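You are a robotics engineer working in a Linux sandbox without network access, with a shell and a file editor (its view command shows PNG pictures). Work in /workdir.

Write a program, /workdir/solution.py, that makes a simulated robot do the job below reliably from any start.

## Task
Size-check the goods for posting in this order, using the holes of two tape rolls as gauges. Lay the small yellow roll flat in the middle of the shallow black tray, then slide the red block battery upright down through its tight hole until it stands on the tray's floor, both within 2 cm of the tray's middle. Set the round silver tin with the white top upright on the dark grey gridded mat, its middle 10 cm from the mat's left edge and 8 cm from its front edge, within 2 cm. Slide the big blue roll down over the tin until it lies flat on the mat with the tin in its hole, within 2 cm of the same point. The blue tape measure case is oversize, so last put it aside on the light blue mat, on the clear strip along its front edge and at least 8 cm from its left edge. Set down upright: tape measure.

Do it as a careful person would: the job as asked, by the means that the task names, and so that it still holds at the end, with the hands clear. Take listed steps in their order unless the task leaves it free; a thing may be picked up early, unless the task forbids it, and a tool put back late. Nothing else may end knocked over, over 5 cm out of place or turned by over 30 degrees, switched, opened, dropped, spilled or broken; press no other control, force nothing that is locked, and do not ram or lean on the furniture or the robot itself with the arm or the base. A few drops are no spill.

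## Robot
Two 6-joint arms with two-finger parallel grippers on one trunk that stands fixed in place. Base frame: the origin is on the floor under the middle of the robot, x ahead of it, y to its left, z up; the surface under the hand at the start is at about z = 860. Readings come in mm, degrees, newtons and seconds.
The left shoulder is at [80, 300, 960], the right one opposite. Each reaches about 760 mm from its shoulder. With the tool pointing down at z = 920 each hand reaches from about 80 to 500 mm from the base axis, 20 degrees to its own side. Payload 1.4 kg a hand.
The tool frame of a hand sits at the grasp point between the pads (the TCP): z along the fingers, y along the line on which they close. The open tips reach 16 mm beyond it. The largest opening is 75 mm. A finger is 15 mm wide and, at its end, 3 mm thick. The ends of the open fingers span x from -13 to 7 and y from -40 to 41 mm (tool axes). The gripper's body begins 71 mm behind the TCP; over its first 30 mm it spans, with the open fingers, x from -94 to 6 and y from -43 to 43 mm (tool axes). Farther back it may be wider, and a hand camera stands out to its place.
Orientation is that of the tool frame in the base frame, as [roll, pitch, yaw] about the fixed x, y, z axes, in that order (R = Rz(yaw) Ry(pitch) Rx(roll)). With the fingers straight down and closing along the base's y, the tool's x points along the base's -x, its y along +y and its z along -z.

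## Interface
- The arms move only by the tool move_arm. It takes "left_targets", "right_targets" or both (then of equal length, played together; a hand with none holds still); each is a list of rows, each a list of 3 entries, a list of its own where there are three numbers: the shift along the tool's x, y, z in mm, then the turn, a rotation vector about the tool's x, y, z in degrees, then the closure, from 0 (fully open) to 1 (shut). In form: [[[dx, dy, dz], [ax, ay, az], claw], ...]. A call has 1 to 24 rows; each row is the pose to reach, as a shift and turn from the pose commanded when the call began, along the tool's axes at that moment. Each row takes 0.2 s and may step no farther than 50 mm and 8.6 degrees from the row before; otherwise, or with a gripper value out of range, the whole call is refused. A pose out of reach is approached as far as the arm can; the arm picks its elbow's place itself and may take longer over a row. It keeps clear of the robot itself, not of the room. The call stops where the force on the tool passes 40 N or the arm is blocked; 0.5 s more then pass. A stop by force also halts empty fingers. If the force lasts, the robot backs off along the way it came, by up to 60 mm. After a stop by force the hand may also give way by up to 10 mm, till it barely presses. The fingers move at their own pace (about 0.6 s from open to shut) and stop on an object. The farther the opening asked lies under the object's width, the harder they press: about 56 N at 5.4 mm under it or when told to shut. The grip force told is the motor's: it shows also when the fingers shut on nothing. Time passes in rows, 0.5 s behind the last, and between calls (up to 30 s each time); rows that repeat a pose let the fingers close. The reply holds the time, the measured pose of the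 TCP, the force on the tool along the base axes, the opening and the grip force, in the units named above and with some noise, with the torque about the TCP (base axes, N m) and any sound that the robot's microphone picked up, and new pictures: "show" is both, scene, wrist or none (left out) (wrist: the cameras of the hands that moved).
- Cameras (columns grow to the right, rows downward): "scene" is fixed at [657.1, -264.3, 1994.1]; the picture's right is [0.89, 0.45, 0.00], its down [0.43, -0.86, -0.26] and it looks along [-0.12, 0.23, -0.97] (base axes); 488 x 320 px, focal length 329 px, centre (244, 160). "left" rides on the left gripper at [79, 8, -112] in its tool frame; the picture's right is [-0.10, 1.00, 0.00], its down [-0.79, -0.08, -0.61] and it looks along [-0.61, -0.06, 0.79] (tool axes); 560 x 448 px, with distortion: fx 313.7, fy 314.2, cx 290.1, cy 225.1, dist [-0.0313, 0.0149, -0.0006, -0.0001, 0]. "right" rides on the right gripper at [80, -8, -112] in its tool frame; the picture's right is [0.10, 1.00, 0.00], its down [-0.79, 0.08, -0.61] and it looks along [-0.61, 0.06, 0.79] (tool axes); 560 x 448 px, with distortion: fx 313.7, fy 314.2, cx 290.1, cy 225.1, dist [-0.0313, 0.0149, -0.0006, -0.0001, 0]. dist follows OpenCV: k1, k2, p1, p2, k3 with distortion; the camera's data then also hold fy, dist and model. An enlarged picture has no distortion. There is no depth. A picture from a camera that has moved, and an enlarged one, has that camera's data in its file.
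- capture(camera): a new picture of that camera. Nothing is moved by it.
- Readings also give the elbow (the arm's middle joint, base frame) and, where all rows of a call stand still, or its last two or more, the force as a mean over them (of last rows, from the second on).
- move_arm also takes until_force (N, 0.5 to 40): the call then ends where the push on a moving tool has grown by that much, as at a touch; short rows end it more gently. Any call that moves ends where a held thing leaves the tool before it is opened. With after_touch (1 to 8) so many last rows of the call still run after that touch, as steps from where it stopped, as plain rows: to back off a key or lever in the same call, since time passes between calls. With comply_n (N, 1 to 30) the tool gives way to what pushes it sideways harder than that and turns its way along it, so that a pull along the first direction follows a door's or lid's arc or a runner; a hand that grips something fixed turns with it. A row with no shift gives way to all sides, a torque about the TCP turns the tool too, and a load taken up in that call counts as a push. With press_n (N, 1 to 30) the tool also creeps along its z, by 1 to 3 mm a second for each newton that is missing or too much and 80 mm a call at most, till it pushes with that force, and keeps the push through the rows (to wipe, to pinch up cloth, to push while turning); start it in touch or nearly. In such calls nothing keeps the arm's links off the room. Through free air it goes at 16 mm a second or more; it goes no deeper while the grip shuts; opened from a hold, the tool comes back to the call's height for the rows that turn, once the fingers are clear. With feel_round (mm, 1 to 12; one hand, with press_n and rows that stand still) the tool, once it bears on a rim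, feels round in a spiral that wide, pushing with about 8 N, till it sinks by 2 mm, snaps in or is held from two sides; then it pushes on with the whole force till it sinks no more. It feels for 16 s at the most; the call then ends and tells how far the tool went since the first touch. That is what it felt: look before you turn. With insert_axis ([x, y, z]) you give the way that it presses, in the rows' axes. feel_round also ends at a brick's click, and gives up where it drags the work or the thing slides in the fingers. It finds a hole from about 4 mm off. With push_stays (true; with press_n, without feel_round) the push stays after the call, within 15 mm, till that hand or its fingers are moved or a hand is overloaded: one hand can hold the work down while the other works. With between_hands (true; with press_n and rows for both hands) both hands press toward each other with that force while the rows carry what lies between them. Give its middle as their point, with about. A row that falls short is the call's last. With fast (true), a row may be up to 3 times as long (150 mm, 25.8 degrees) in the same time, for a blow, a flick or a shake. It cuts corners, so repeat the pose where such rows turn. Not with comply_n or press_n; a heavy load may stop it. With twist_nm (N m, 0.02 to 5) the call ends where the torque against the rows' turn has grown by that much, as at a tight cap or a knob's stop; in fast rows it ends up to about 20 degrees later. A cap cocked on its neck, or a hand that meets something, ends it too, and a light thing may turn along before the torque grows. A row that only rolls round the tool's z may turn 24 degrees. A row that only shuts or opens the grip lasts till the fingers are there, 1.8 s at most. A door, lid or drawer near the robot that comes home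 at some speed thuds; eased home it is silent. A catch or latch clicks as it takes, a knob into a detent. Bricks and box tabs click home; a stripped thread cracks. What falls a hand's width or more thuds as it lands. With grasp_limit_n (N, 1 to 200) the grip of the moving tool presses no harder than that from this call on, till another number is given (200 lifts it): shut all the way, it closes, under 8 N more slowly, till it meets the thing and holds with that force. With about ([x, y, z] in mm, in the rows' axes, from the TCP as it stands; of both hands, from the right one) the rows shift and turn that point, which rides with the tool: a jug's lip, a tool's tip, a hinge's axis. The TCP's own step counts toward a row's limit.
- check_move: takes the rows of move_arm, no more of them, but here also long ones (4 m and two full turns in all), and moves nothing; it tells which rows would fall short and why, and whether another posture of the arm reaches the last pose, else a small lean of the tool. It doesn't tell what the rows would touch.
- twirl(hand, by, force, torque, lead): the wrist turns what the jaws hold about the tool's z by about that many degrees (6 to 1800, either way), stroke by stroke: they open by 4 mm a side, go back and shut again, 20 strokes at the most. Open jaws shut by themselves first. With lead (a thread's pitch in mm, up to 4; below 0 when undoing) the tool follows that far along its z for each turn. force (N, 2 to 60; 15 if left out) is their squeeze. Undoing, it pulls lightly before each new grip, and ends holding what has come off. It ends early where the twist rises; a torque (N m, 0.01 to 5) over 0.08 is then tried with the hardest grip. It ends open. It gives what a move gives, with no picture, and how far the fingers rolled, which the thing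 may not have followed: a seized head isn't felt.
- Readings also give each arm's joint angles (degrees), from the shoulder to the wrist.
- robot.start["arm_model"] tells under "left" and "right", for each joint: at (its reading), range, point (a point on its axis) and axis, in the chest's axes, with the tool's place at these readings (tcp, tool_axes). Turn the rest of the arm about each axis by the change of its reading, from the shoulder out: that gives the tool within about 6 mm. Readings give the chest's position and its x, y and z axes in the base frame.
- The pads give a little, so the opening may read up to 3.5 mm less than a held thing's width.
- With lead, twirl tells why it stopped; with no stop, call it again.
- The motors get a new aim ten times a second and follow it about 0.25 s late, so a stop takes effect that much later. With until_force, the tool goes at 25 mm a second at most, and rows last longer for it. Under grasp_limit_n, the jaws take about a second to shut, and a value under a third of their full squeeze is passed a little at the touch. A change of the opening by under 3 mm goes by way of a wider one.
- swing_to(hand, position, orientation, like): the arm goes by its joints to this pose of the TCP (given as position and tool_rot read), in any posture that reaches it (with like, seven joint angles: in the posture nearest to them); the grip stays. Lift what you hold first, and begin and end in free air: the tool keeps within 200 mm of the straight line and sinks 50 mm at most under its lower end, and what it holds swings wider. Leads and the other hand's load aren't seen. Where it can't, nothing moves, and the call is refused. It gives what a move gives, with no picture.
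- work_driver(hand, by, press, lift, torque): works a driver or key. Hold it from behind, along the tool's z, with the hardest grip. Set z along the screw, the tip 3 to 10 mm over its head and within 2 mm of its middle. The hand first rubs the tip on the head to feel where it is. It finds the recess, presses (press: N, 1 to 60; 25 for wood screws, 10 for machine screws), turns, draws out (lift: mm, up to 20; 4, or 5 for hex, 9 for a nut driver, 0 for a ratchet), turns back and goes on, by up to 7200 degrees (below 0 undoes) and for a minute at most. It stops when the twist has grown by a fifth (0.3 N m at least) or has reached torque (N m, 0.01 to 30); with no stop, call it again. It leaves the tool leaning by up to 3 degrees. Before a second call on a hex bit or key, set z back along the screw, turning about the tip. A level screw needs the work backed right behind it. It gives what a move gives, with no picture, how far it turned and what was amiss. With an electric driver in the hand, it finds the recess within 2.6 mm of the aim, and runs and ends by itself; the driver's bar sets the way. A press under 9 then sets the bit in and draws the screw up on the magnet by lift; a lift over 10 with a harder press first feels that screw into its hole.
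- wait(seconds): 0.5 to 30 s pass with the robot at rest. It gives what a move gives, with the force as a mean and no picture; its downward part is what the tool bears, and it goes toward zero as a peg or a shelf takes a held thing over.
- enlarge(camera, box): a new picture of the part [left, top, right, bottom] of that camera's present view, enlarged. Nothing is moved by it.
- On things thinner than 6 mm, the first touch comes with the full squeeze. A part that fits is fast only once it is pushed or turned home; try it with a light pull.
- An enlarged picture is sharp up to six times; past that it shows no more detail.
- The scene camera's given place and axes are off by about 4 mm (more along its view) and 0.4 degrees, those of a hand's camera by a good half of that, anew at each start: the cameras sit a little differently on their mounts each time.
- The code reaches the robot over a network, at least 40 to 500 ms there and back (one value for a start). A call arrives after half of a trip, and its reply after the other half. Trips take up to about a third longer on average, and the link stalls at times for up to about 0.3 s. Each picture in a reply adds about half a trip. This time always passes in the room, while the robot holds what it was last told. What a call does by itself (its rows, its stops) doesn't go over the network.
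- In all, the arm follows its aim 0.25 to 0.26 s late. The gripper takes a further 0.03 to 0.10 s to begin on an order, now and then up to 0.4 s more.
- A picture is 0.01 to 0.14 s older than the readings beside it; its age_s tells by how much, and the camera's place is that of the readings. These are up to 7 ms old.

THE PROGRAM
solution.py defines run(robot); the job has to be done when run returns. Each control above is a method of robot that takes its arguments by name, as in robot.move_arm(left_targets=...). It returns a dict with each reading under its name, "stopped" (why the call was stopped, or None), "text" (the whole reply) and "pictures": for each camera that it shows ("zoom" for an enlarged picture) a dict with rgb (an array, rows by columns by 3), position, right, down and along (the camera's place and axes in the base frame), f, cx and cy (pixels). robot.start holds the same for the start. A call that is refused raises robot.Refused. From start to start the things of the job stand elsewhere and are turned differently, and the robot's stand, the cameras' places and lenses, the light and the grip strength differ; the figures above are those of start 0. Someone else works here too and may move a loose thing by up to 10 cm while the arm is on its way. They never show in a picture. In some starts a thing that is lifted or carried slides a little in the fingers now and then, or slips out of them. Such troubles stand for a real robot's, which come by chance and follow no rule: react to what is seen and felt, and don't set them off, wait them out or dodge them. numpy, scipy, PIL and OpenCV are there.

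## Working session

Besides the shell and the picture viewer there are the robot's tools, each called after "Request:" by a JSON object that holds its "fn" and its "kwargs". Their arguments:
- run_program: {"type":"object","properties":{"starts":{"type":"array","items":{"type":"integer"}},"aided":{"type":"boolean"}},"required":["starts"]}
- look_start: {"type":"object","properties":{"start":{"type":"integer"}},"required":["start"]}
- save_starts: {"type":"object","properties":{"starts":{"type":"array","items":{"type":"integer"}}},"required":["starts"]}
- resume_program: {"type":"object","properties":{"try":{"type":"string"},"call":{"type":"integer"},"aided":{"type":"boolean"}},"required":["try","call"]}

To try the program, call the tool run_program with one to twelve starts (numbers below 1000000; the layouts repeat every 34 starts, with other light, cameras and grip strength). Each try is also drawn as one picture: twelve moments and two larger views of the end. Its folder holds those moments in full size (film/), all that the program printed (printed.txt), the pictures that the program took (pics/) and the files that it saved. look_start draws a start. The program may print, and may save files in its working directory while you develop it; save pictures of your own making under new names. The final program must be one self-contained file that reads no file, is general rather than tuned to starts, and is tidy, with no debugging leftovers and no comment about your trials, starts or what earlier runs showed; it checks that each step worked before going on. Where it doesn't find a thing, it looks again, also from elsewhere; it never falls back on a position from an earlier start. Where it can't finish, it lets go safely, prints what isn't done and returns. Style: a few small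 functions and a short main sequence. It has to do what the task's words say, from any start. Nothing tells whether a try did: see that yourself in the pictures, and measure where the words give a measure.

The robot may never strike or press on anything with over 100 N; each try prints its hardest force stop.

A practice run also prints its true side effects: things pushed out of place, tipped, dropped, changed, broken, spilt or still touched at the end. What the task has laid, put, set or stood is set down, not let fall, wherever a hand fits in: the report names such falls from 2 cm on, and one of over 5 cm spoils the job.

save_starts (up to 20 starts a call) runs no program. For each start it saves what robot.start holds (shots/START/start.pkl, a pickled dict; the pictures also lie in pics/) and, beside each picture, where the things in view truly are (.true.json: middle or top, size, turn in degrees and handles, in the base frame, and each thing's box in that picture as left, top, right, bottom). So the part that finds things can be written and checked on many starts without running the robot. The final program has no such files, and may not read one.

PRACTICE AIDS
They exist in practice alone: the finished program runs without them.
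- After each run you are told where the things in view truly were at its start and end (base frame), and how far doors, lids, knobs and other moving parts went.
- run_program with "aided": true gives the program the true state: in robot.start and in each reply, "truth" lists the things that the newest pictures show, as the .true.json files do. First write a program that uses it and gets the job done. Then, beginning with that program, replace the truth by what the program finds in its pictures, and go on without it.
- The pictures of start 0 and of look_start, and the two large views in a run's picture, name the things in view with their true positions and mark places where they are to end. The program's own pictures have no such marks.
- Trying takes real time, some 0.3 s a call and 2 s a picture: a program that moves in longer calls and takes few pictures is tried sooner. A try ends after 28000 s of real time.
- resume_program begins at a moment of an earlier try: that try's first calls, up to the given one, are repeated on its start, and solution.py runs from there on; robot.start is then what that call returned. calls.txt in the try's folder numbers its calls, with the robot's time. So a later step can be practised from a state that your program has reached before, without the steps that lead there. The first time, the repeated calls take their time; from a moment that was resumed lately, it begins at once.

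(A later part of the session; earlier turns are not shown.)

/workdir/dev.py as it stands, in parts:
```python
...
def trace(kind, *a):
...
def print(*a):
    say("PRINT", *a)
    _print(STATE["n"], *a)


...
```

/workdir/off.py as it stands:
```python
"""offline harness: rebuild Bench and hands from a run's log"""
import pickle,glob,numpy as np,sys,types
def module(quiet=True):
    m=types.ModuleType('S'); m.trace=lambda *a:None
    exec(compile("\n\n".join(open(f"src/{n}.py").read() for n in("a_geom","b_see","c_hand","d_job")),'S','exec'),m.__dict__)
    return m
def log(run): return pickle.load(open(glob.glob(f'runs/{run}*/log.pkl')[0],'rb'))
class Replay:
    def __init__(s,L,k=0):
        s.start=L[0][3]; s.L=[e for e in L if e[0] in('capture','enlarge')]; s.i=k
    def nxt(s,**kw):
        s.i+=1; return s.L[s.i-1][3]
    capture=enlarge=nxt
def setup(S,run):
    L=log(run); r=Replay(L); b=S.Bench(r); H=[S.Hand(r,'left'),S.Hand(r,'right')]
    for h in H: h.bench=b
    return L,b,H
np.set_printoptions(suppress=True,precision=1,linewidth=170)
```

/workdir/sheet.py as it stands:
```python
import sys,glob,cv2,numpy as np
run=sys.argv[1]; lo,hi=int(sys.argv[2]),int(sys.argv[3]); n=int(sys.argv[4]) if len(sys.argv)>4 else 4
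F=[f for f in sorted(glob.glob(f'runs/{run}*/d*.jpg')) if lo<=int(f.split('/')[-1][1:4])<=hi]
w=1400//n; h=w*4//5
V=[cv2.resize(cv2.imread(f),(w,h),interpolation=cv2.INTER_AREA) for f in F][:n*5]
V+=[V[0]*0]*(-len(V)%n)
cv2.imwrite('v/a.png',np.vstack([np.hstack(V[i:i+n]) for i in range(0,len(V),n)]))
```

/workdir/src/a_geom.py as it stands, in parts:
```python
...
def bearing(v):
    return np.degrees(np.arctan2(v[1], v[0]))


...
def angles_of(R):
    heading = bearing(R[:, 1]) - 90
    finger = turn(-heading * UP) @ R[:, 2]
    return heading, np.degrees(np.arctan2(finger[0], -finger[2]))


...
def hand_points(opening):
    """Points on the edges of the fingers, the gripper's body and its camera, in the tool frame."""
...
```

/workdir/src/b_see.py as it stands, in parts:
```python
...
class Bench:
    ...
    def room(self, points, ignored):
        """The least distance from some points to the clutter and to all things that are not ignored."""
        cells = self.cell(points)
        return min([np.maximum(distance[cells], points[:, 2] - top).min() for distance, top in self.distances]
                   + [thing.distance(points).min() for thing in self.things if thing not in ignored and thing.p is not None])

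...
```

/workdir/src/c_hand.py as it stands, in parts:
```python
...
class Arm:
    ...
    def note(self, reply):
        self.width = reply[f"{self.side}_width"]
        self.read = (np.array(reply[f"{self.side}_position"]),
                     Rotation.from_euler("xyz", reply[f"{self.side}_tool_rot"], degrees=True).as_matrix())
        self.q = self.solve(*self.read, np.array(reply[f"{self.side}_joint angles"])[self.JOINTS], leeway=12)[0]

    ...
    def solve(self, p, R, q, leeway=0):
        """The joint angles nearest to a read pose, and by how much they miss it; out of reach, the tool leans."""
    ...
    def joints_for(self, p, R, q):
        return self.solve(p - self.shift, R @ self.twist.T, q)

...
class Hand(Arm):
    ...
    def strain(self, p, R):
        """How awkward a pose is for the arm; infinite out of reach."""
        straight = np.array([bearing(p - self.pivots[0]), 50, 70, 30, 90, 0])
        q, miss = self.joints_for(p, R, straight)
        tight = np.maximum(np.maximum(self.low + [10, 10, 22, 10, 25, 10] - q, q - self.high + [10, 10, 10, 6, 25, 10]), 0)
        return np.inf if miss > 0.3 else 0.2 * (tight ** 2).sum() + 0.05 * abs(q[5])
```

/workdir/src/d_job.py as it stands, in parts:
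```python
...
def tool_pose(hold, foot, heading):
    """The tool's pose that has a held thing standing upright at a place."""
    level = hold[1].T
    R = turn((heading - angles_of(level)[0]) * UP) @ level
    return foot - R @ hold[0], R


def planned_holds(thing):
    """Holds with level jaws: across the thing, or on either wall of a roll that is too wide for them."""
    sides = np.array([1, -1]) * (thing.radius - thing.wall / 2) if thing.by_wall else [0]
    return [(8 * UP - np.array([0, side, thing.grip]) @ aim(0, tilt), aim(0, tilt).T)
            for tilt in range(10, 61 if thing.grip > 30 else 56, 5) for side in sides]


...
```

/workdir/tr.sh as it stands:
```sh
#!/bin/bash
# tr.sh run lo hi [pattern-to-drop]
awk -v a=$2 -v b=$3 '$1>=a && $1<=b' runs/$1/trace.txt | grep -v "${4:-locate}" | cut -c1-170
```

```bash
cd /workdir && cat > t12.py <<'E'
from off import *
import cv2
S=module()
L,b,H=setup(S,'011_start9')
im=np.clip(b.view.rgb,0,255).astype(np.uint8)[:,:,::-1].copy()
im[b.clutter]=im[b.clutter]//2+np.uint8([0,0,100])
cv2.imwrite('v/a.png',im[100:,500:])
th=b.case; h=H[1]
print(th.p,S.bearing(th.R[:,0]))
for hold in S.planned_holds(th):
    out=[]
    for off in (0,180):
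        p,R=S.tool_pose(hold,th.p,S.bearing(th.R[:,0])+off)
        out+= [round(b.room(S.hand_points(75)@R.T+p,[th])),round(h.strain(p,R),0),round(h.strain(p+20*S.UP,R),0), h.joints_for(p,R,np.array([0,50,70,30,90,0.]))[0]]
    print(round(S.angles_of(hold[1].T)[1]),out)
print(h.low,h.high)
E
python3 t12.py
```

```text
[ 534.5 -337.2  860. ] 87.50171607378745
10 [36, np.float64(6.0), inf, array([ -2.9,  51. ,  46.1,  83. ,  80. , -90.4]), 35, np.float64(5.0), inf, array([ -6.1,  51. ,  46.2,  82.2, 100. ,  86.4])]
15 [35, np.float64(8.0), inf, array([ -4.8,  51.5,  45.2,  84. ,  75. , -92.4]), 35, np.float64(6.0), inf, array([ -4.2,  50.8,  46.4,  82.4, 105. ,  88.3])]
20 [35, np.float64(10.0), inf, array([ -6.7,  52.3,  43.9,  85.3,  70.1, -94.4]), 34, np.float64(6.0), inf, array([ -2.3,  50.9,  46.3,  82.8, 110. ,  90.2])]
25 [35, inf, inf, array([ -8.5,  53.4,  42.3,  86. ,  65.2, -96.6]), 33, np.float64(7.0), inf, array([ -0.4,  51.4,  46. ,  83.6, 115. ,  92.3])]
30 [35, inf, inf, array([-10.3,  55. ,  40.2,  86. ,  60.3, -99. ]), 33, np.float64(9.0), inf, array([  1.4,  52.3,  45.3,  84.7, 119.9,  94.5])]
35 [35, inf, inf, array([ -12.1,   57. ,   37.3,   86. ,   55.6, -101.6]), 33, inf, inf, array([  3.2,  53.5,  44.2,  86. , 124.8,  96.9])]
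40 [34, inf, inf, array([ -13.8,   59.7,   33.3,   86. ,   50.9, -104.4]), 33, inf, inf, array([  4.9,  55.1,  42.7,  86. , 129.6,  99.6])]
45 [34, inf, inf, array([ -15.4,   63.1,   27.5,   86. ,   46.4, -107.4]), 32, inf, inf, array([  6.5,  57.1,  40.5,  86. , 134.3, 102.6])]
50 [34, inf, inf, array([ -16.9,   66.6,   21.4,   86. ,   41.9, -110.5]), 26, inf, inf, array([  8.1,  59.7,  37.2,  86. , 138.9, 105.9])]
55 [32, inf, inf, array([ -18.3,   68.7,   18.4,   86. ,   37.6, -113.5]), 21, inf, inf, array([  9.5,  63.1,  32.3,  86. , 143.3, 109.7])]
60 [32, inf, inf, array([ -19.6,   67.4,   22.9,   86. ,   33.1, -115. ]), 21, inf, inf, array([ 10.8,  67.1,  25.6,  86. , 147.6, 113.8])]
[-145.  -85.   14.  -85.   12. -115.] [170. 115. 172.  86. 168. 115.]
```

View /workdir/v/a.png

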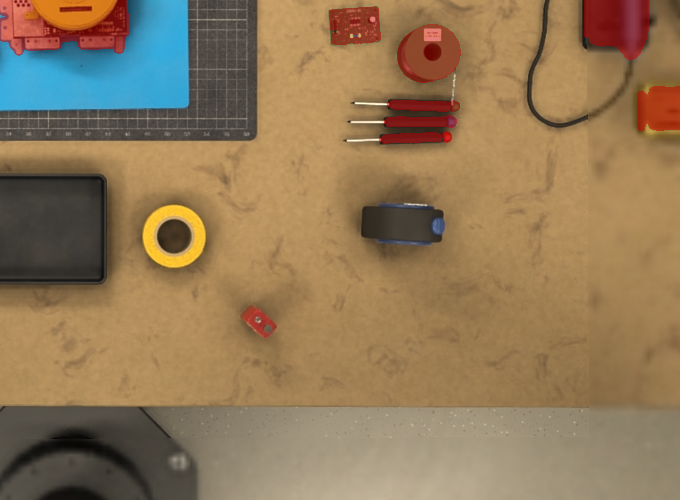

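```bash
cd /workdir && cat > t13.py <<'E'
from off import *
import json
S=module()
L,b,H=setup(S,'011_start9')
l,r=H
q0=np.array([0,50,70,30,90,0.])
for nm,th,foot,h in(('tin',b.tin,[699,263,862],l),('blue',b.blue,[699,263,862],l)):
  for hold in S.planned_holds(th):
    t=round(S.angles_of(hold[1].T)[1])
    if t<30: continue
    out=[]
    for hd in (-30,-15,0,15,30):
        p,R=S.tool_pose(hold,np.array(foot,float),hd); q,m=h.joints_for(p,R,q0); out.append('%3d'%q[2] if m<.3 else '  -')
    print(nm,t,'%+d'%hold[0][1],*out,'lowest',round((S.hand_points(60)@R.T+p)[:,2][-40:].min()-860))
th=b.case
for hold in S.planned_holds(th)[6:]:
    out=[]
    for hd in (45,50,55,60,65,70,75,80):
        p,R=S.tool_pose(hold,np.array([675,-115,864.]),hd); q,m=r.joints_for(p,R,q0); out.append('%3d/%2d'%(q[2],q[4]) if m<.3 else '     -')
    print('case',round(S.angles_of(hold[1].T)[1]),*out)
P=[]
for k in range(26):
    try: T=json.load(open(glob.glob(f'shots/{k}/**/*scene*.true.json',recursive=True)[0]))
    except Exception as e: continue
    T=T if isinstance(T,list) else T.get('things',T)
    d={t['name']:t for t in T}
    P.append((k,*[np.round([*d[n]['centre'][:2],d[n]['yaw']%180]).astype(int).tolist() if n in d else None for n in('tape measure','block battery')]))
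print(*P,sep='\n')
E
python3 t13.py
```

```text
tin 30 +0   -   -   -   -   - lowest 68
tin 35 +0   -   -   -   -   - lowest 57
tin 40 +0   -  21  27   -   - lowest 44
tin 45 +0  34  47  49  43  16 lowest 32
tin 50 +0  51  60  61  57  43 lowest 19
tin 55 +0  61  69  71  67  55 lowest 5
blue 30 -47   -   -   -   -   - lowest 75
blue 30 +47   -   -   -   -   - lowest 75
blue 35 -47   -   -   -   -   - lowest 63
blue 35 +47   -   -   -   -   - lowest 63
blue 40 -47   -   -  26  37  34 lowest 51
blue 40 +47  37  34   -   -   - lowest 51
blue 45 -47   -  32  48  53  50 lowest 38
blue 45 +47  53  52  43   -   - lowest 38
blue 50 -47   -  50  61  65  61 lowest 26
blue 50 +47  64  64  57  41   - lowest 26
blue 55 -47  42  62  71  74  70 lowest 12
blue 55 +47  73  73  68  55  17 lowest 12
case 40      -      -      -      -      -      -      -      -
case 45      -      -      -      -      -      -      -      -
case 50  41/65  33/61      -      -      -      -      -      -
case 55  55/62  49/58  41/54  28/50      -      -      -      -
case 60  64/60  60/55  53/50  45/46  31/42      -      -      -
(0, [546, -395, 109], [458, -341, 90])
(1, [448, -351, 115], [550, -227, 6])
(2, [526, -355, 126], [582, -271, 106])
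(3, [485, -457, 47], [547, -257, 72])
(4, [455, -442, 110], [551, -206, 16])
(5, [494, -372, 113], [442, -141, 113])
(6, [508, -377, 123], [422, -249, 174])
(7, [485, -362, 135], [499, -252, 87])
(8, [505, -298, 45], [415, -301, 46])
(9, [536, -327, 87], [439, -185, 47])
(11, [516, -372, 166], [580, -187, 7])
(12, [509, -336, 172], [445, -226, 6])
(14, [474, -339, 1], [550, -339, 10])
(15, [445, -334, 129], [520, -262, 3])
(16, [498, -306, 176], [428, -254, 99])
(17, [478, -377, 122], [419, -250, 102])
(18, [506, -361, 99], [522, -229, 7])
(19, [467, -394, 143], [396, -200, 145])
(20, [485, -331, 24], [520, -266, 46])
(21, [462, -287, 94], [402, -301, 173])
(22, [448, -288, 146], [500, -355, 113])
(23, [468, -428, 116], [363, -252, 98])
(24, [499, -400, 19], [371, -200, 145])
(25, [514, -464, 36], [531, -279, 51])
```

```bash
cd /workdir && ./tr.sh 011_start14 216 420 "locate\|    at\|look" | cut -c1-130 | head -70
```

```text
 222 down -9.3 8.0
 223   load foot [ 518.7 -255.7  851.4] map-true [ 5.7  3.3 -8.6] tilt 1
 223   load foot [ 518.7 -255.7  851.4] map-true [ 5.7  3.3 -8.6] tilt 1
 239 find battery 0.99 [ 509.8 -257.2  860. ] 7 map-true [-4.2  1.8  0. ] yaw 6.0 tilt 0
 239 plan battery [(10.0, 'r', 15, -263), (90.0, 'r', 20, 7), (98.0, 'r', 25, 7)]
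 243 find battery 0.80 [ 510.1 -256.3  860. ] 9 map-true [-3.9  2.7  0. ] yaw 6.0 tilt 0
 249   load foot [ 510.1 -255.7  863.2] map-true [-2.9  3.3  3.2] tilt 0
 249 fit battery 0.99 [ 509.4 -255.9  860. ] lean [-0.  0.] map-true [-3.6  3.1  0. ] tilt 0
 249 hold [10.1  0.7 45.4] up [-14.6   0.  -54.6] width 25.8
 250 travel bulge 0 foot height 33
 254   load foot [471.1 -56.5 886.5] map-true [-3.9  1.5  2.5] tilt 3
 254 fit battery 0.96 [471.  -56.2 885.1] lean [1.9 2.3] map-true [-4.   1.8  1.1] tilt 3
 254 find yellow roll 0.80 [477.8 -50.5 863. ] 0 map-true [-3.2  2.5 -1. ] yaw -53.0 tilt 0
 256   load foot [474.8 -51.7 886.8] map-true [-5.2  1.3  5.8] tilt 1
 256 fit battery 0.93 [474.7 -51.6 882.6] lean [-0.1  0.5] map-true [-5.3  1.4  1.6] tilt 1
 256 find yellow roll 0.78 [477.4 -50.5 863. ] 0 map-true [-3.6  2.5 -1. ] yaw -53.0 tilt 0
 270 down 8.7 8.0
 272   load foot [471.9 -54.6 889.7] map-true [-11.1  -3.6  15.7] tilt 0
 272 fit battery 0.54 [472.  -54.8 882.9] lean [-0.5 -0. ] map-true [-11.   -3.8   8.9] tilt 0
 272 find yellow roll 0.80 [478.  -48.4 863. ] 0 map-true [-5.   1.6 -1. ] yaw -54.0 tilt 0
 279   load foot [479.  -47.4 881.9] map-true [-12.   -2.4  17.9] tilt 0
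 279 fit battery 0.24 [479.1 -47.5 875.6] lean [-0.1  0.6] map-true [-11.9  -2.5  11.6] tilt 0
 279 find yellow roll 0.81 [482.1 -42.8 863. ] 0 map-true [-6.9  3.2 -1. ] yaw -52.0 tilt 0
 290 down 25.7 5.0
 291   load foot [488.3 -38.  880.4] map-true [-12.7  -2.   16.4] tilt 1
 291 fit battery 0.52 [486.2 -43.6 882. ] lean [-0.7  0.2] map-true [-14.8  -7.6  18. ] tilt 1
 291 find yellow roll 0.74 [491.4 -34.2 863. ] 0 map-true [-7.6  2.8 -1. ] yaw -50.0 tilt 0
 294 PRINT the right hand is held up
 295 travel bulge 0 foot height 39
 303   load foot [ 520.6 -240.7  889.4] map-true [-13.4 -13.7  25.4] tilt 7
 305 PRINT the right hand is held up
 306 travel bulge 0 foot height 24
 308   load foot [ 520.8 -246.1  878.4] map-true [-14.2 -16.1  15.4] tilt 2
 309 STOP stopped in row 4 (right hand): the arm was blocked; the commanded pose is now the measured one | ['clock: 409.4', 'stops
 309 PRINT the right arm was stopped: stopped in row 4 (right hand): the arm was blocked; the commanded pose is now the measured o
 310 travel bulge 0 foot height 31
 312   load foot [ 523.9 -244.8  888.6] map-true [-12.1 -13.8  24.6] tilt 2
 314 PRINT the right hand is held up
 323 down 73.9 8.0
 325 STOP stopped in row 1 (right hand): the force on the tool passed its limit at 40 N (the readings are from after the stop); th
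 325 PRINT the right arm was stopped: stopped in row 1 (right hand): the force on the tool passed its limit at 40 N (the readings 
 340 find tray 0.29 [501.3  94.4 860. ] 140 map-true [-12.7 294.4   0. ] yaw -90.0 tilt 0
 340 find yellow roll 0.97 [ 531.9 -239.4  860. ] 0 map-true [-4.1  1.6 -4. ] yaw -42.0 tilt 0
 340 find battery 0.81 [ 531.8 -239.9  860. ] -84 map-true [-5.2  2.1 -4. ] yaw -81.0 tilt 0
 343 find tray 0.31 [232.   26.1 860. ] 90 map-true [-282.   226.1    0. ] yaw -90.0 tilt 0
 345 find tray 0.56 [639.8 258.3 862. ] 0 map-true [125.8 458.3   2. ] yaw -90.0 tilt 0
 347 plan yellow roll [(inf, 'r', 10, -8), (inf, 'r', 15, -8), (inf, 'r', 20, -8)]
 347 plan yellow roll [(8.0, 'r', 25, -8), (13.0, 'r', 20, -8), (20.0, 'r', 30, -8)]
 351 find yellow roll 0.53 [ 540.3 -250.   860. ] 0 map-true [ 4.3 -9.  -4. ] yaw -42.0 tilt 0
 351 PRINT the yellow roll is not where it was
 366 find tray 0.61 [643.  249.7 863. ] 0 map-true [129.  449.7   3. ] yaw -90.0 tilt 0
 366 find yellow roll 0.97 [ 531.8 -239.4  860. ] 0 map-true [-4.2  1.6 -4. ] yaw -42.0 tilt 0
 366 plan yellow roll [(inf, 'r', 10, -8), (inf, 'r', 15, -8), (inf, 'r', 20, -8)]
 366 plan yellow roll [(5.0, 'r', 25, 7), (13.0, 'r', 20, -8), (18.0, 'r', 30, -8)]
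 370 find yellow roll 0.55 [ 539.6 -244.5  860. ] 0 map-true [ 3.6 -3.5 -4. ] yaw -42.0 tilt 0
 382 STOP stopped in row 2 (right hand): the arm was blocked (hand on something outside); the commanded pose is now the measured o
 382 PRINT the right arm was stopped: stopped in row 2 (right hand): the arm was blocked (hand on something outside); the commande
 398 find yellow roll 0.97 [ 532.5 -239.6  860. ] 0 map-true [-3.5  2.4 -4. ] yaw -42.0 tilt 0
 398 plan yellow roll [(inf, 'r', 10, -8), (inf, 'r', 15, -8), (inf, 'r', 20, -8)]
 398 plan yellow roll [(8.0, 'r', 25, -8), (13.0, 'r', 20, -8), (20.0, 'r', 30, -8)]
 402 find yellow roll 0.54 [ 541.8 -250.6  860. ] 0 map-true [ 5.8 -8.6 -4. ] yaw -42.0 tilt 0
 402 PRINT the yellow roll is not where it was
 417 find yellow roll 0.97 [ 532.5 -239.6  860. ] 0 map-true [-3.5  2.4 -4. ] yaw -42.0 tilt 0
 417 plan yellow roll [(inf, 'r', 10, -8), (inf, 'r', 15, -8), (inf, 'r', 20, -8)]
 417 plan yellow roll [(8.0, 'r', 25, -8), (13.0, 'r', 20, -8), (20.0, 'r', 30, -8)]
```

```bash
cd /workdir && ./tr.sh 011_start14 243 273 "locate\|look" | cut -c1-135; python3 sheet.py 011_start14 243 279 5
```

```text
 243 find battery 0.80 [ 510.1 -256.3  860. ] 9 map-true [-3.9  2.7  0. ] yaw 6.0 tilt 0
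 244     at [ 512.6 -258.4  937.6] [-260.9   14.8] err [ 2.2 -0.1  2.3] [-0.1 -0.6  0.1] F [7.6, 0.0, 2.1] w 74.8 J3 54
 246     at [ 510.  -258.8  931.9] [-261.    14.9] err [-0.4 -0.4  0.7] [-0.1 -0.1  0. ] F [1.2, -0.2, -0.7] w 74.8 J3 56
 247     at [ 511.  -257.5  906.2] [-261.1   15.1] err [0.6 0.9 2.5] [ 0.1 -0.1 -0.1] F [4.3, -0.1, 1.0] w 74.8 J3 62
 249   load foot [ 510.1 -255.7  863.2] map-true [-2.9  3.3  3.2] tilt 0
 249 fit battery 0.99 [ 509.4 -255.9  860. ] lean [-0.  0.] map-true [-3.6  3.1  0. ] tilt 0
 249 hold [10.1  0.7 45.4] up [-14.6   0.  -54.6] width 25.8
 250     at [ 510.8 -257.5  927.7] [-261.1   15. ] err [0.4 0.2 1. ] [ 0.  -0.3  0. ] F [-5.4, -1.0, -3.3] w 25.8 J3 57
 250 travel bulge 0 foot height 33
 251     at [ 509.9 -257.4  939.7] [-261.1   15.1] err [-0.9  0.1  0. ] [ 0.1  0.1 -0.1] F [-8.5, -0.9, -2.4] w 25.8 J3 54
 253     at [475.1 -53.  933.1] [30.9 14.1] err [-1.5 -0.6 -5.7] [-0.4  0.8  0.1] F [3.5, 2.1, 0.9] w 25.8 J3 43
 254   load foot [471.1 -56.5 886.5] map-true [-3.9  1.5  2.5] tilt 3
 254 fit battery 0.96 [471.  -56.2 885.1] lean [1.9 2.3] map-true [-4.   1.8  1.1] tilt 3
 254 find yellow roll 0.80 [477.8 -50.5 863. ] 0 map-true [-3.2  2.5 -1. ] yaw -53.0 tilt 0
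 255     at [476.3 -52.4 929.9] [30.8 14.8] err [-0.4 -0.2 -1.8] [-0.4  0.  -0. ] F [7.4, 4.6, 2.0] w 25.8 J3 47
 256   load foot [474.8 -51.7 886.8] map-true [-5.2  1.3  5.8] tilt 1
 256 fit battery 0.93 [474.7 -51.6 882.6] lean [-0.1  0.5] map-true [-5.3  1.4  1.6] tilt 1
 256 find yellow roll 0.78 [477.4 -50.5 863. ] 0 map-true [-3.6  2.5 -1. ] yaw -53.0 tilt 0
 257     at [478.3 -50.7 931. ] [30.9 15.7] err [1.7 1.2 4.1] [ 0.3 -0.5 -0. ] F [-7.0, -3.5, -1.8] w 25.8 J3 46
 258     at [477.8 -50.4 925.8] [31.  15.2] err [ 1.2  1.5 -1.1] [0.3 0.  0.1] F [1.9, 1.5, 0.5] w 25.4 J3 47
 259     at [477.2 -51.8 922.8] [30.7 15. ] err [ 0.6  0.1 -4.1] [-0.   0.1 -0.1] F [3.2, 2.2, 0.5] w 25.4 J3 48
 260     at [475.7 -52.3 924.8] [30.8 14.7] err [-0.9 -0.4 -2.1] [-0.2  0.4 -0. ] F [1.8, 1.3, -0.9] w 25.4 J3 47
 261     at [477.8 -50.8 930. ] [30.8 15.6] err [1.2 1.1 3.1] [ 0.1 -0.5 -0.1] F [6.0, 4.1, 1.0] w 25.4 J3 47
 262     at [477.1 -51.3 927.5] [30.8 15.4] err [0.5 0.6 0.6] [ 0.2 -0.2 -0. ] F [10.6, 6.7, 1.9] w 25.4 J3 47
 263     at [475.3 -52.5 921.3] [30.9 14.8] err [-1.3 -0.6 -3.2] [-0.   0.3 -0. ] F [-3.5, -1.6, -1.8] w 25.4 J3 49
 264     at [477.3 -51.9 917.4] [30.7 15.1] err [ 0.7 -0.  -0.9] [ 0.   0.  -0.1] F [3.1, 1.6, 0.7] w 25.4 J3 50
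 265     at [476.4 -50.8 914. ] [31.2 15.3] err [-0.2  1.1 -0.4] [ 0.1 -0.2  0.3] F [-3.3, -2.1, -2.7] w 25.4 J3 51
 266     at [477.5 -52.  914. ] [30.9 15.5] err [ 0.9 -0.1  3. ] [ 0.2 -0.4  0. ] F [8.5, 5.0, 4.1] w 25.4 J3 52
 267     at [476.8 -51.3 913.1] [30.9 15.5] err [0.2 0.6 2.1] [ 0.2 -0.4  0. ] F [3.8, 1.2, 4.8] w 25.4 J3 52
 268     at [476.9 -51.3 913.1] [30.9 15.5] err [0.1 0.  3. ] [0. 0. 0.] F [6.9, 3.4, 6.3] w 25.4 J3 52
 269     at [477.1 -51.5 913. ] [30.9 15.6] err [ 0.2 -0.2  2.9] [ 0.  -0.1 -0. ] F [6.9, 4.6, 6.6] w 25.4 J3 52
 270     at [477.2 -51.7 913.1] [30.9 16. ] err [ 0.1 -0.2  3.1] [ 0.2 -0.3  0. ] F [8.6, 4.3, 7.2] w 25.4 J3 53
 270 down 8.7 8.0
 271     at [475.7 -51.8 924.2] [31.  15.7] err [-1.5 -0.1 -7.2] [-0.1  0.3  0.1] F [0.1, -0.7, -0.3] w 25.4 J3 50
 272   load foot [471.9 -54.6 889.7] map-true [-11.1  -3.6  15.7] tilt 0
 272 fit battery 0.54 [472.  -54.8 882.9] lean [-0.5 -0. ] map-true [-11.   -3.8   8.9] tilt 0
 272 find yellow roll 0.80 [478.  -48.4 863. ] 0 map-true [-5.   1.6 -1. ] yaw -54.0 tilt 0
 273     at [476.9 -49.  920.5] [31.1 15.7] err [-0.6 -0.5  4.3] [ 0.3 -0.4  0. ] F [-7.4, -5.0, -0.8] w 25.4 J3 46
```

View /workdir/v/a.png

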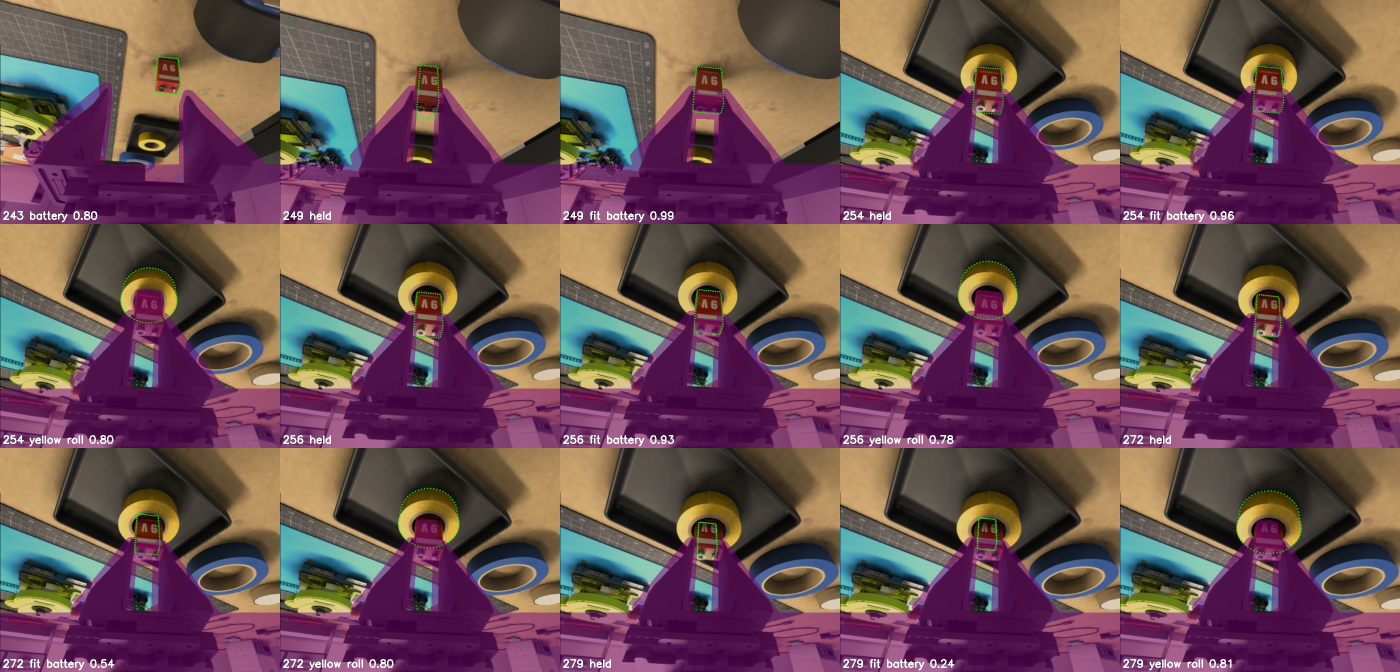

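```bash
cd /workdir && cat > t14.py <<'E'
from off import *
S=module()
NAMES = {"yellow roll": "insulating tape", "battery": "block battery", "tin": "alcohol pad tin", "blue roll": "masking tape","tape measure": "tape measure", "tray": "antistatic tray"}
import re
for run in sorted(glob.glob('runs/01[01]*')):
    run=run[5:]; L=pickle.load(open(f'runs/{run}/log.pkl','rb'))
    # map offset as an affine fit from the first survey
    A=[];B=[]
    for l in open(f'runs/{run}/trace.txt'):
        m=re.match(r' *(\d+) find .*? [\d.]+ \[(.*?)\].*map-true \[(.*?)\]',l)
        if m and int(m[1])<15: A.append([*map(float,m[2].split()[:2]),1]); B.append([*map(float,m[3].split()[:2])])
    A,B=np.array(A),np.array(B); ok=np.abs(B).max(1)<25; A,B=A[ok],B[ok]; c=A.mean(0)*[1,1,0]
    M=np.linalg.solve((A-c).T@(A-c)+np.diag([5e3,5e3,0]),(A-c).T@B)
    first=None;row=''
    for e in L:
        if e[0]!='look': continue
        d=e[2]
        if not d['load']:
            if row: print(row) if big else None
            first=None;row='';continue
        t=d['truth'][NAMES[d['load']]]; p,R=d['pose']
        f=np.array([*t['centre'][:2],np.mean(t['foot_top_z'])]); f[:2]+=(np.array([*f[:2],1])-c)@M
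        loc=(f-p)@R
        if first is None: first=loc; row=f"{run} {d['load']} tilt {S.angles_of(R)[1]:.0f}:"; big=False
        elif len(row)<230: row+=f" {e[1]}{np.round(loc-first).astype(int)}t{t['tilt']}"; big|=np.linalg.norm(loc-first)>4.5
    if row and big: print(row)
E
python3 t14.py
```

```text
010_start0 tape measure tilt 60: 192[ 2  4 -2]t4 204[ 1  4 -2]t0 204[ 1  4 -2]t0
010_start2 tape measure tilt 60: 219[ 3 -1  2]t6 229[4 1 2]t3 235[3 0 1]t1 235[3 0 1]t1
011_start14 battery tilt 15: 254[ 0 -1  1]t3 256[-2 -1  3]t1 272[-7  0  9]t0 279[-7 -2  8]t0 291[-8 -2  6]t1 303[-6  9  3]t7 308[-9 11 -3]t2 312[-4  9  5]t2
011_start5 battery tilt 25: 68[1 2 5]t5 71[0 1 5]t2 86[0 1 5]t2 86[0 1 5]t2
011_start5 tape measure tilt 61: 271[ 0 -1  0]t7 285[13  0  6]t3 294[14  0  6]t4 302[13  0  6]t4
011_start8 tape measure tilt 60: 254[ 3 -1  1]t0 263[ 4 -1  2]t4 263[ 4 -1  2]t4
```

```bash
cd /workdir && ./tr.sh 011_start14 243 303 "    at\|find\|fit\|load" | cut -c1-135; echo; cat runs/01[01]*/trace.txt | grep "locate" | awk '{print int($3/20)*20}' | sort -n | uniq -c | tr '\n' ';'
```

```text
 243   locate 249 / 264 [ 6.4 -5.9 -2.9  1.6  0.9 -0.3]
 243 look right fix shift [-2.8 -2.6  1.3] twist [-1.3 -0.2 -0.3]
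 245   locate 274 / 297 [ 0.4  0.1  0.2  0.1 -0.1  0.1]
 245 look right fix shift [-2.3 -2.6  1.6] twist [-1.2 -0.3 -0.4]
 249   locate 296 / 330 [ 0.2  0.4  0.7  0.  -0.1  0.1]
 249 look right fix shift [-2.  -2.4  2.6] twist [-1.1 -0.3 -0.5]
 249 hold [10.1  0.7 45.4] up [-14.6   0.  -54.6] width 25.8
 250 travel bulge 0 foot height 33
 254   locate 173 / 205 [-1.1 -0.   2.1 -1.9  1.1  0.2]
 254 look right fix shift [-5.7 -5.6  1.9] twist [-0.1  1.6 -1. ]
 256   locate 160 / 189 [-0.8  0.6 -0.9 -0.  -0.2  0.1]
 256 look right fix shift [-8.3 -6.3  3.7] twist [-0.1  1.5 -1.1]
 270 down 8.7 8.0
 272   locate 152 / 179 [-0.2 -0.2 -0.1  0.3 -0.2  0.1]
 272 look right fix shift [-13.7 -10.   11. ] twist [-0.3  1.2 -1.2]
 279 look right NOFIX shift [-13.7 -10.   11. ] twist [-0.3  1.2 -1.2]
 290 down 25.7 5.0
 291 look right NOFIX shift [-13.7 -10.   11. ] twist [-0.3  1.2 -1.2]
 294 PRINT the right hand is held up
 295 travel bulge 0 foot height 39
 303 look right NOFIX shift [-13.7 -10.   11. ] twist [-0.3  1.2 -1.2]

      3 0;      4 40;      2 60;      8 80;     19 100;     21 120;     41 140;     33 160;     30 180;     15 200;     21 220;     13 240;     17 260;     21 280;     12 300;     15 320;     10 340;     12 360;      9 380;     13 400;      1 420;      1 440;      1 460;      1 480;      1 520;
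```

```bash
cd /workdir && awk '$1==256||$1==272||$1==271' runs/011_start14/trace.txt | cut -c1-150; cat > t15.py <<'E'
from off import *
S=module()
L,b,H=setup(S,'011_start14'); h=H[1]
S.trace=lambda k,*a: print(k,*a) if k=='locate' else None
raw={e[1]:e[3] for e in L if e[0]=='move_arm'}
for e in L:
    if e[0]=='look' and e[1] in (249,254,256,272,279):
        r=raw[e[1]]; h.note(r); d=e[2]
        print(e[1],'read',h.read[0],'pose',d['pose'][0],'cam in tool',(d['cam'][0]-d['pose'][0])@d['pose'][1],'given',(np.array(r['pictures']['right']['position'])-h.read[0])@h.read[1])
print(h.mount)
E
python3 t15.py; diff <(sed -n '/def look/,/return camera/p' solution.py) <(sed -n '/def look/,/return camera/p' src/c_hand.py)
```

```text
 256   locate 160 / 189 [-0.8  0.6 -0.9 -0.  -0.2  0.1]
 256 look right fix shift [-8.3 -6.3  3.7] twist [-0.1  1.5 -1.1]
 256   load foot [474.8 -51.7 886.8] map-true [-5.2  1.3  5.8] tilt 1
 256 fit battery 0.93 [474.7 -51.6 882.6] lean [-0.1  0.5] map-true [-5.3  1.4  1.6] tilt 1
 256 find yellow roll 0.78 [477.4 -50.5 863. ] 0 map-true [-3.6  2.5 -1. ] yaw -53.0 tilt 0
 271     at [475.7 -51.8 924.2] [31.  15.7] err [-1.5 -0.1 -7.2] [-0.1  0.3  0.1] F [0.1, -0.7, -0.3] w 25.4 J3 50
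 272   locate 152 / 179 [-0.2 -0.2 -0.1  0.3 -0.2  0.1]
 272 look right fix shift [-13.7 -10.   11. ] twist [-0.3  1.2 -1.2]
 272   load foot [471.9 -54.6 889.7] map-true [-11.1  -3.6  15.7] tilt 0
 272 fit battery 0.54 [472.  -54.8 882.9] lean [-0.5 -0. ] map-true [-11.   -3.8   8.9] tilt 0
 272 find yellow roll 0.80 [478.  -48.4 863. ] 0 map-true [-5.   1.6 -1. ] yaw -54.0 tilt 0
249 read [ 512.4 -255.3  904.1] pose [ 510.4 -257.7  906.7] cam in tool [  79.3   -9.8 -110.8] given [  79.7   -7.8 -111.7]
254 read [477.1 -50.6 930.5] pose [471.4 -56.2 932.4] cam in tool [  77.8   -9.5 -108.5] given [  79.3   -7.6 -111.4]
256 read [481.9 -46.8 927.8] pose [473.6 -53.1 931.5] cam in tool [  74.7   -9.  -103.1] given [  79.3   -7.7 -111.7]
272 read [484.2 -46.3 920. ] pose [470.5 -56.3 931. ] cam in tool [ 65.7  -7.4 -87.8] given [  79.    -7.5 -111.9]
279 read [491.8 -37.9 908.4] pose [478.1 -47.9 919.4] cam in tool [ 65.9  -7.6 -87.5] given [  79.3   -7.7 -111.5]
[ 0.1 -2.1 -0.1]
```

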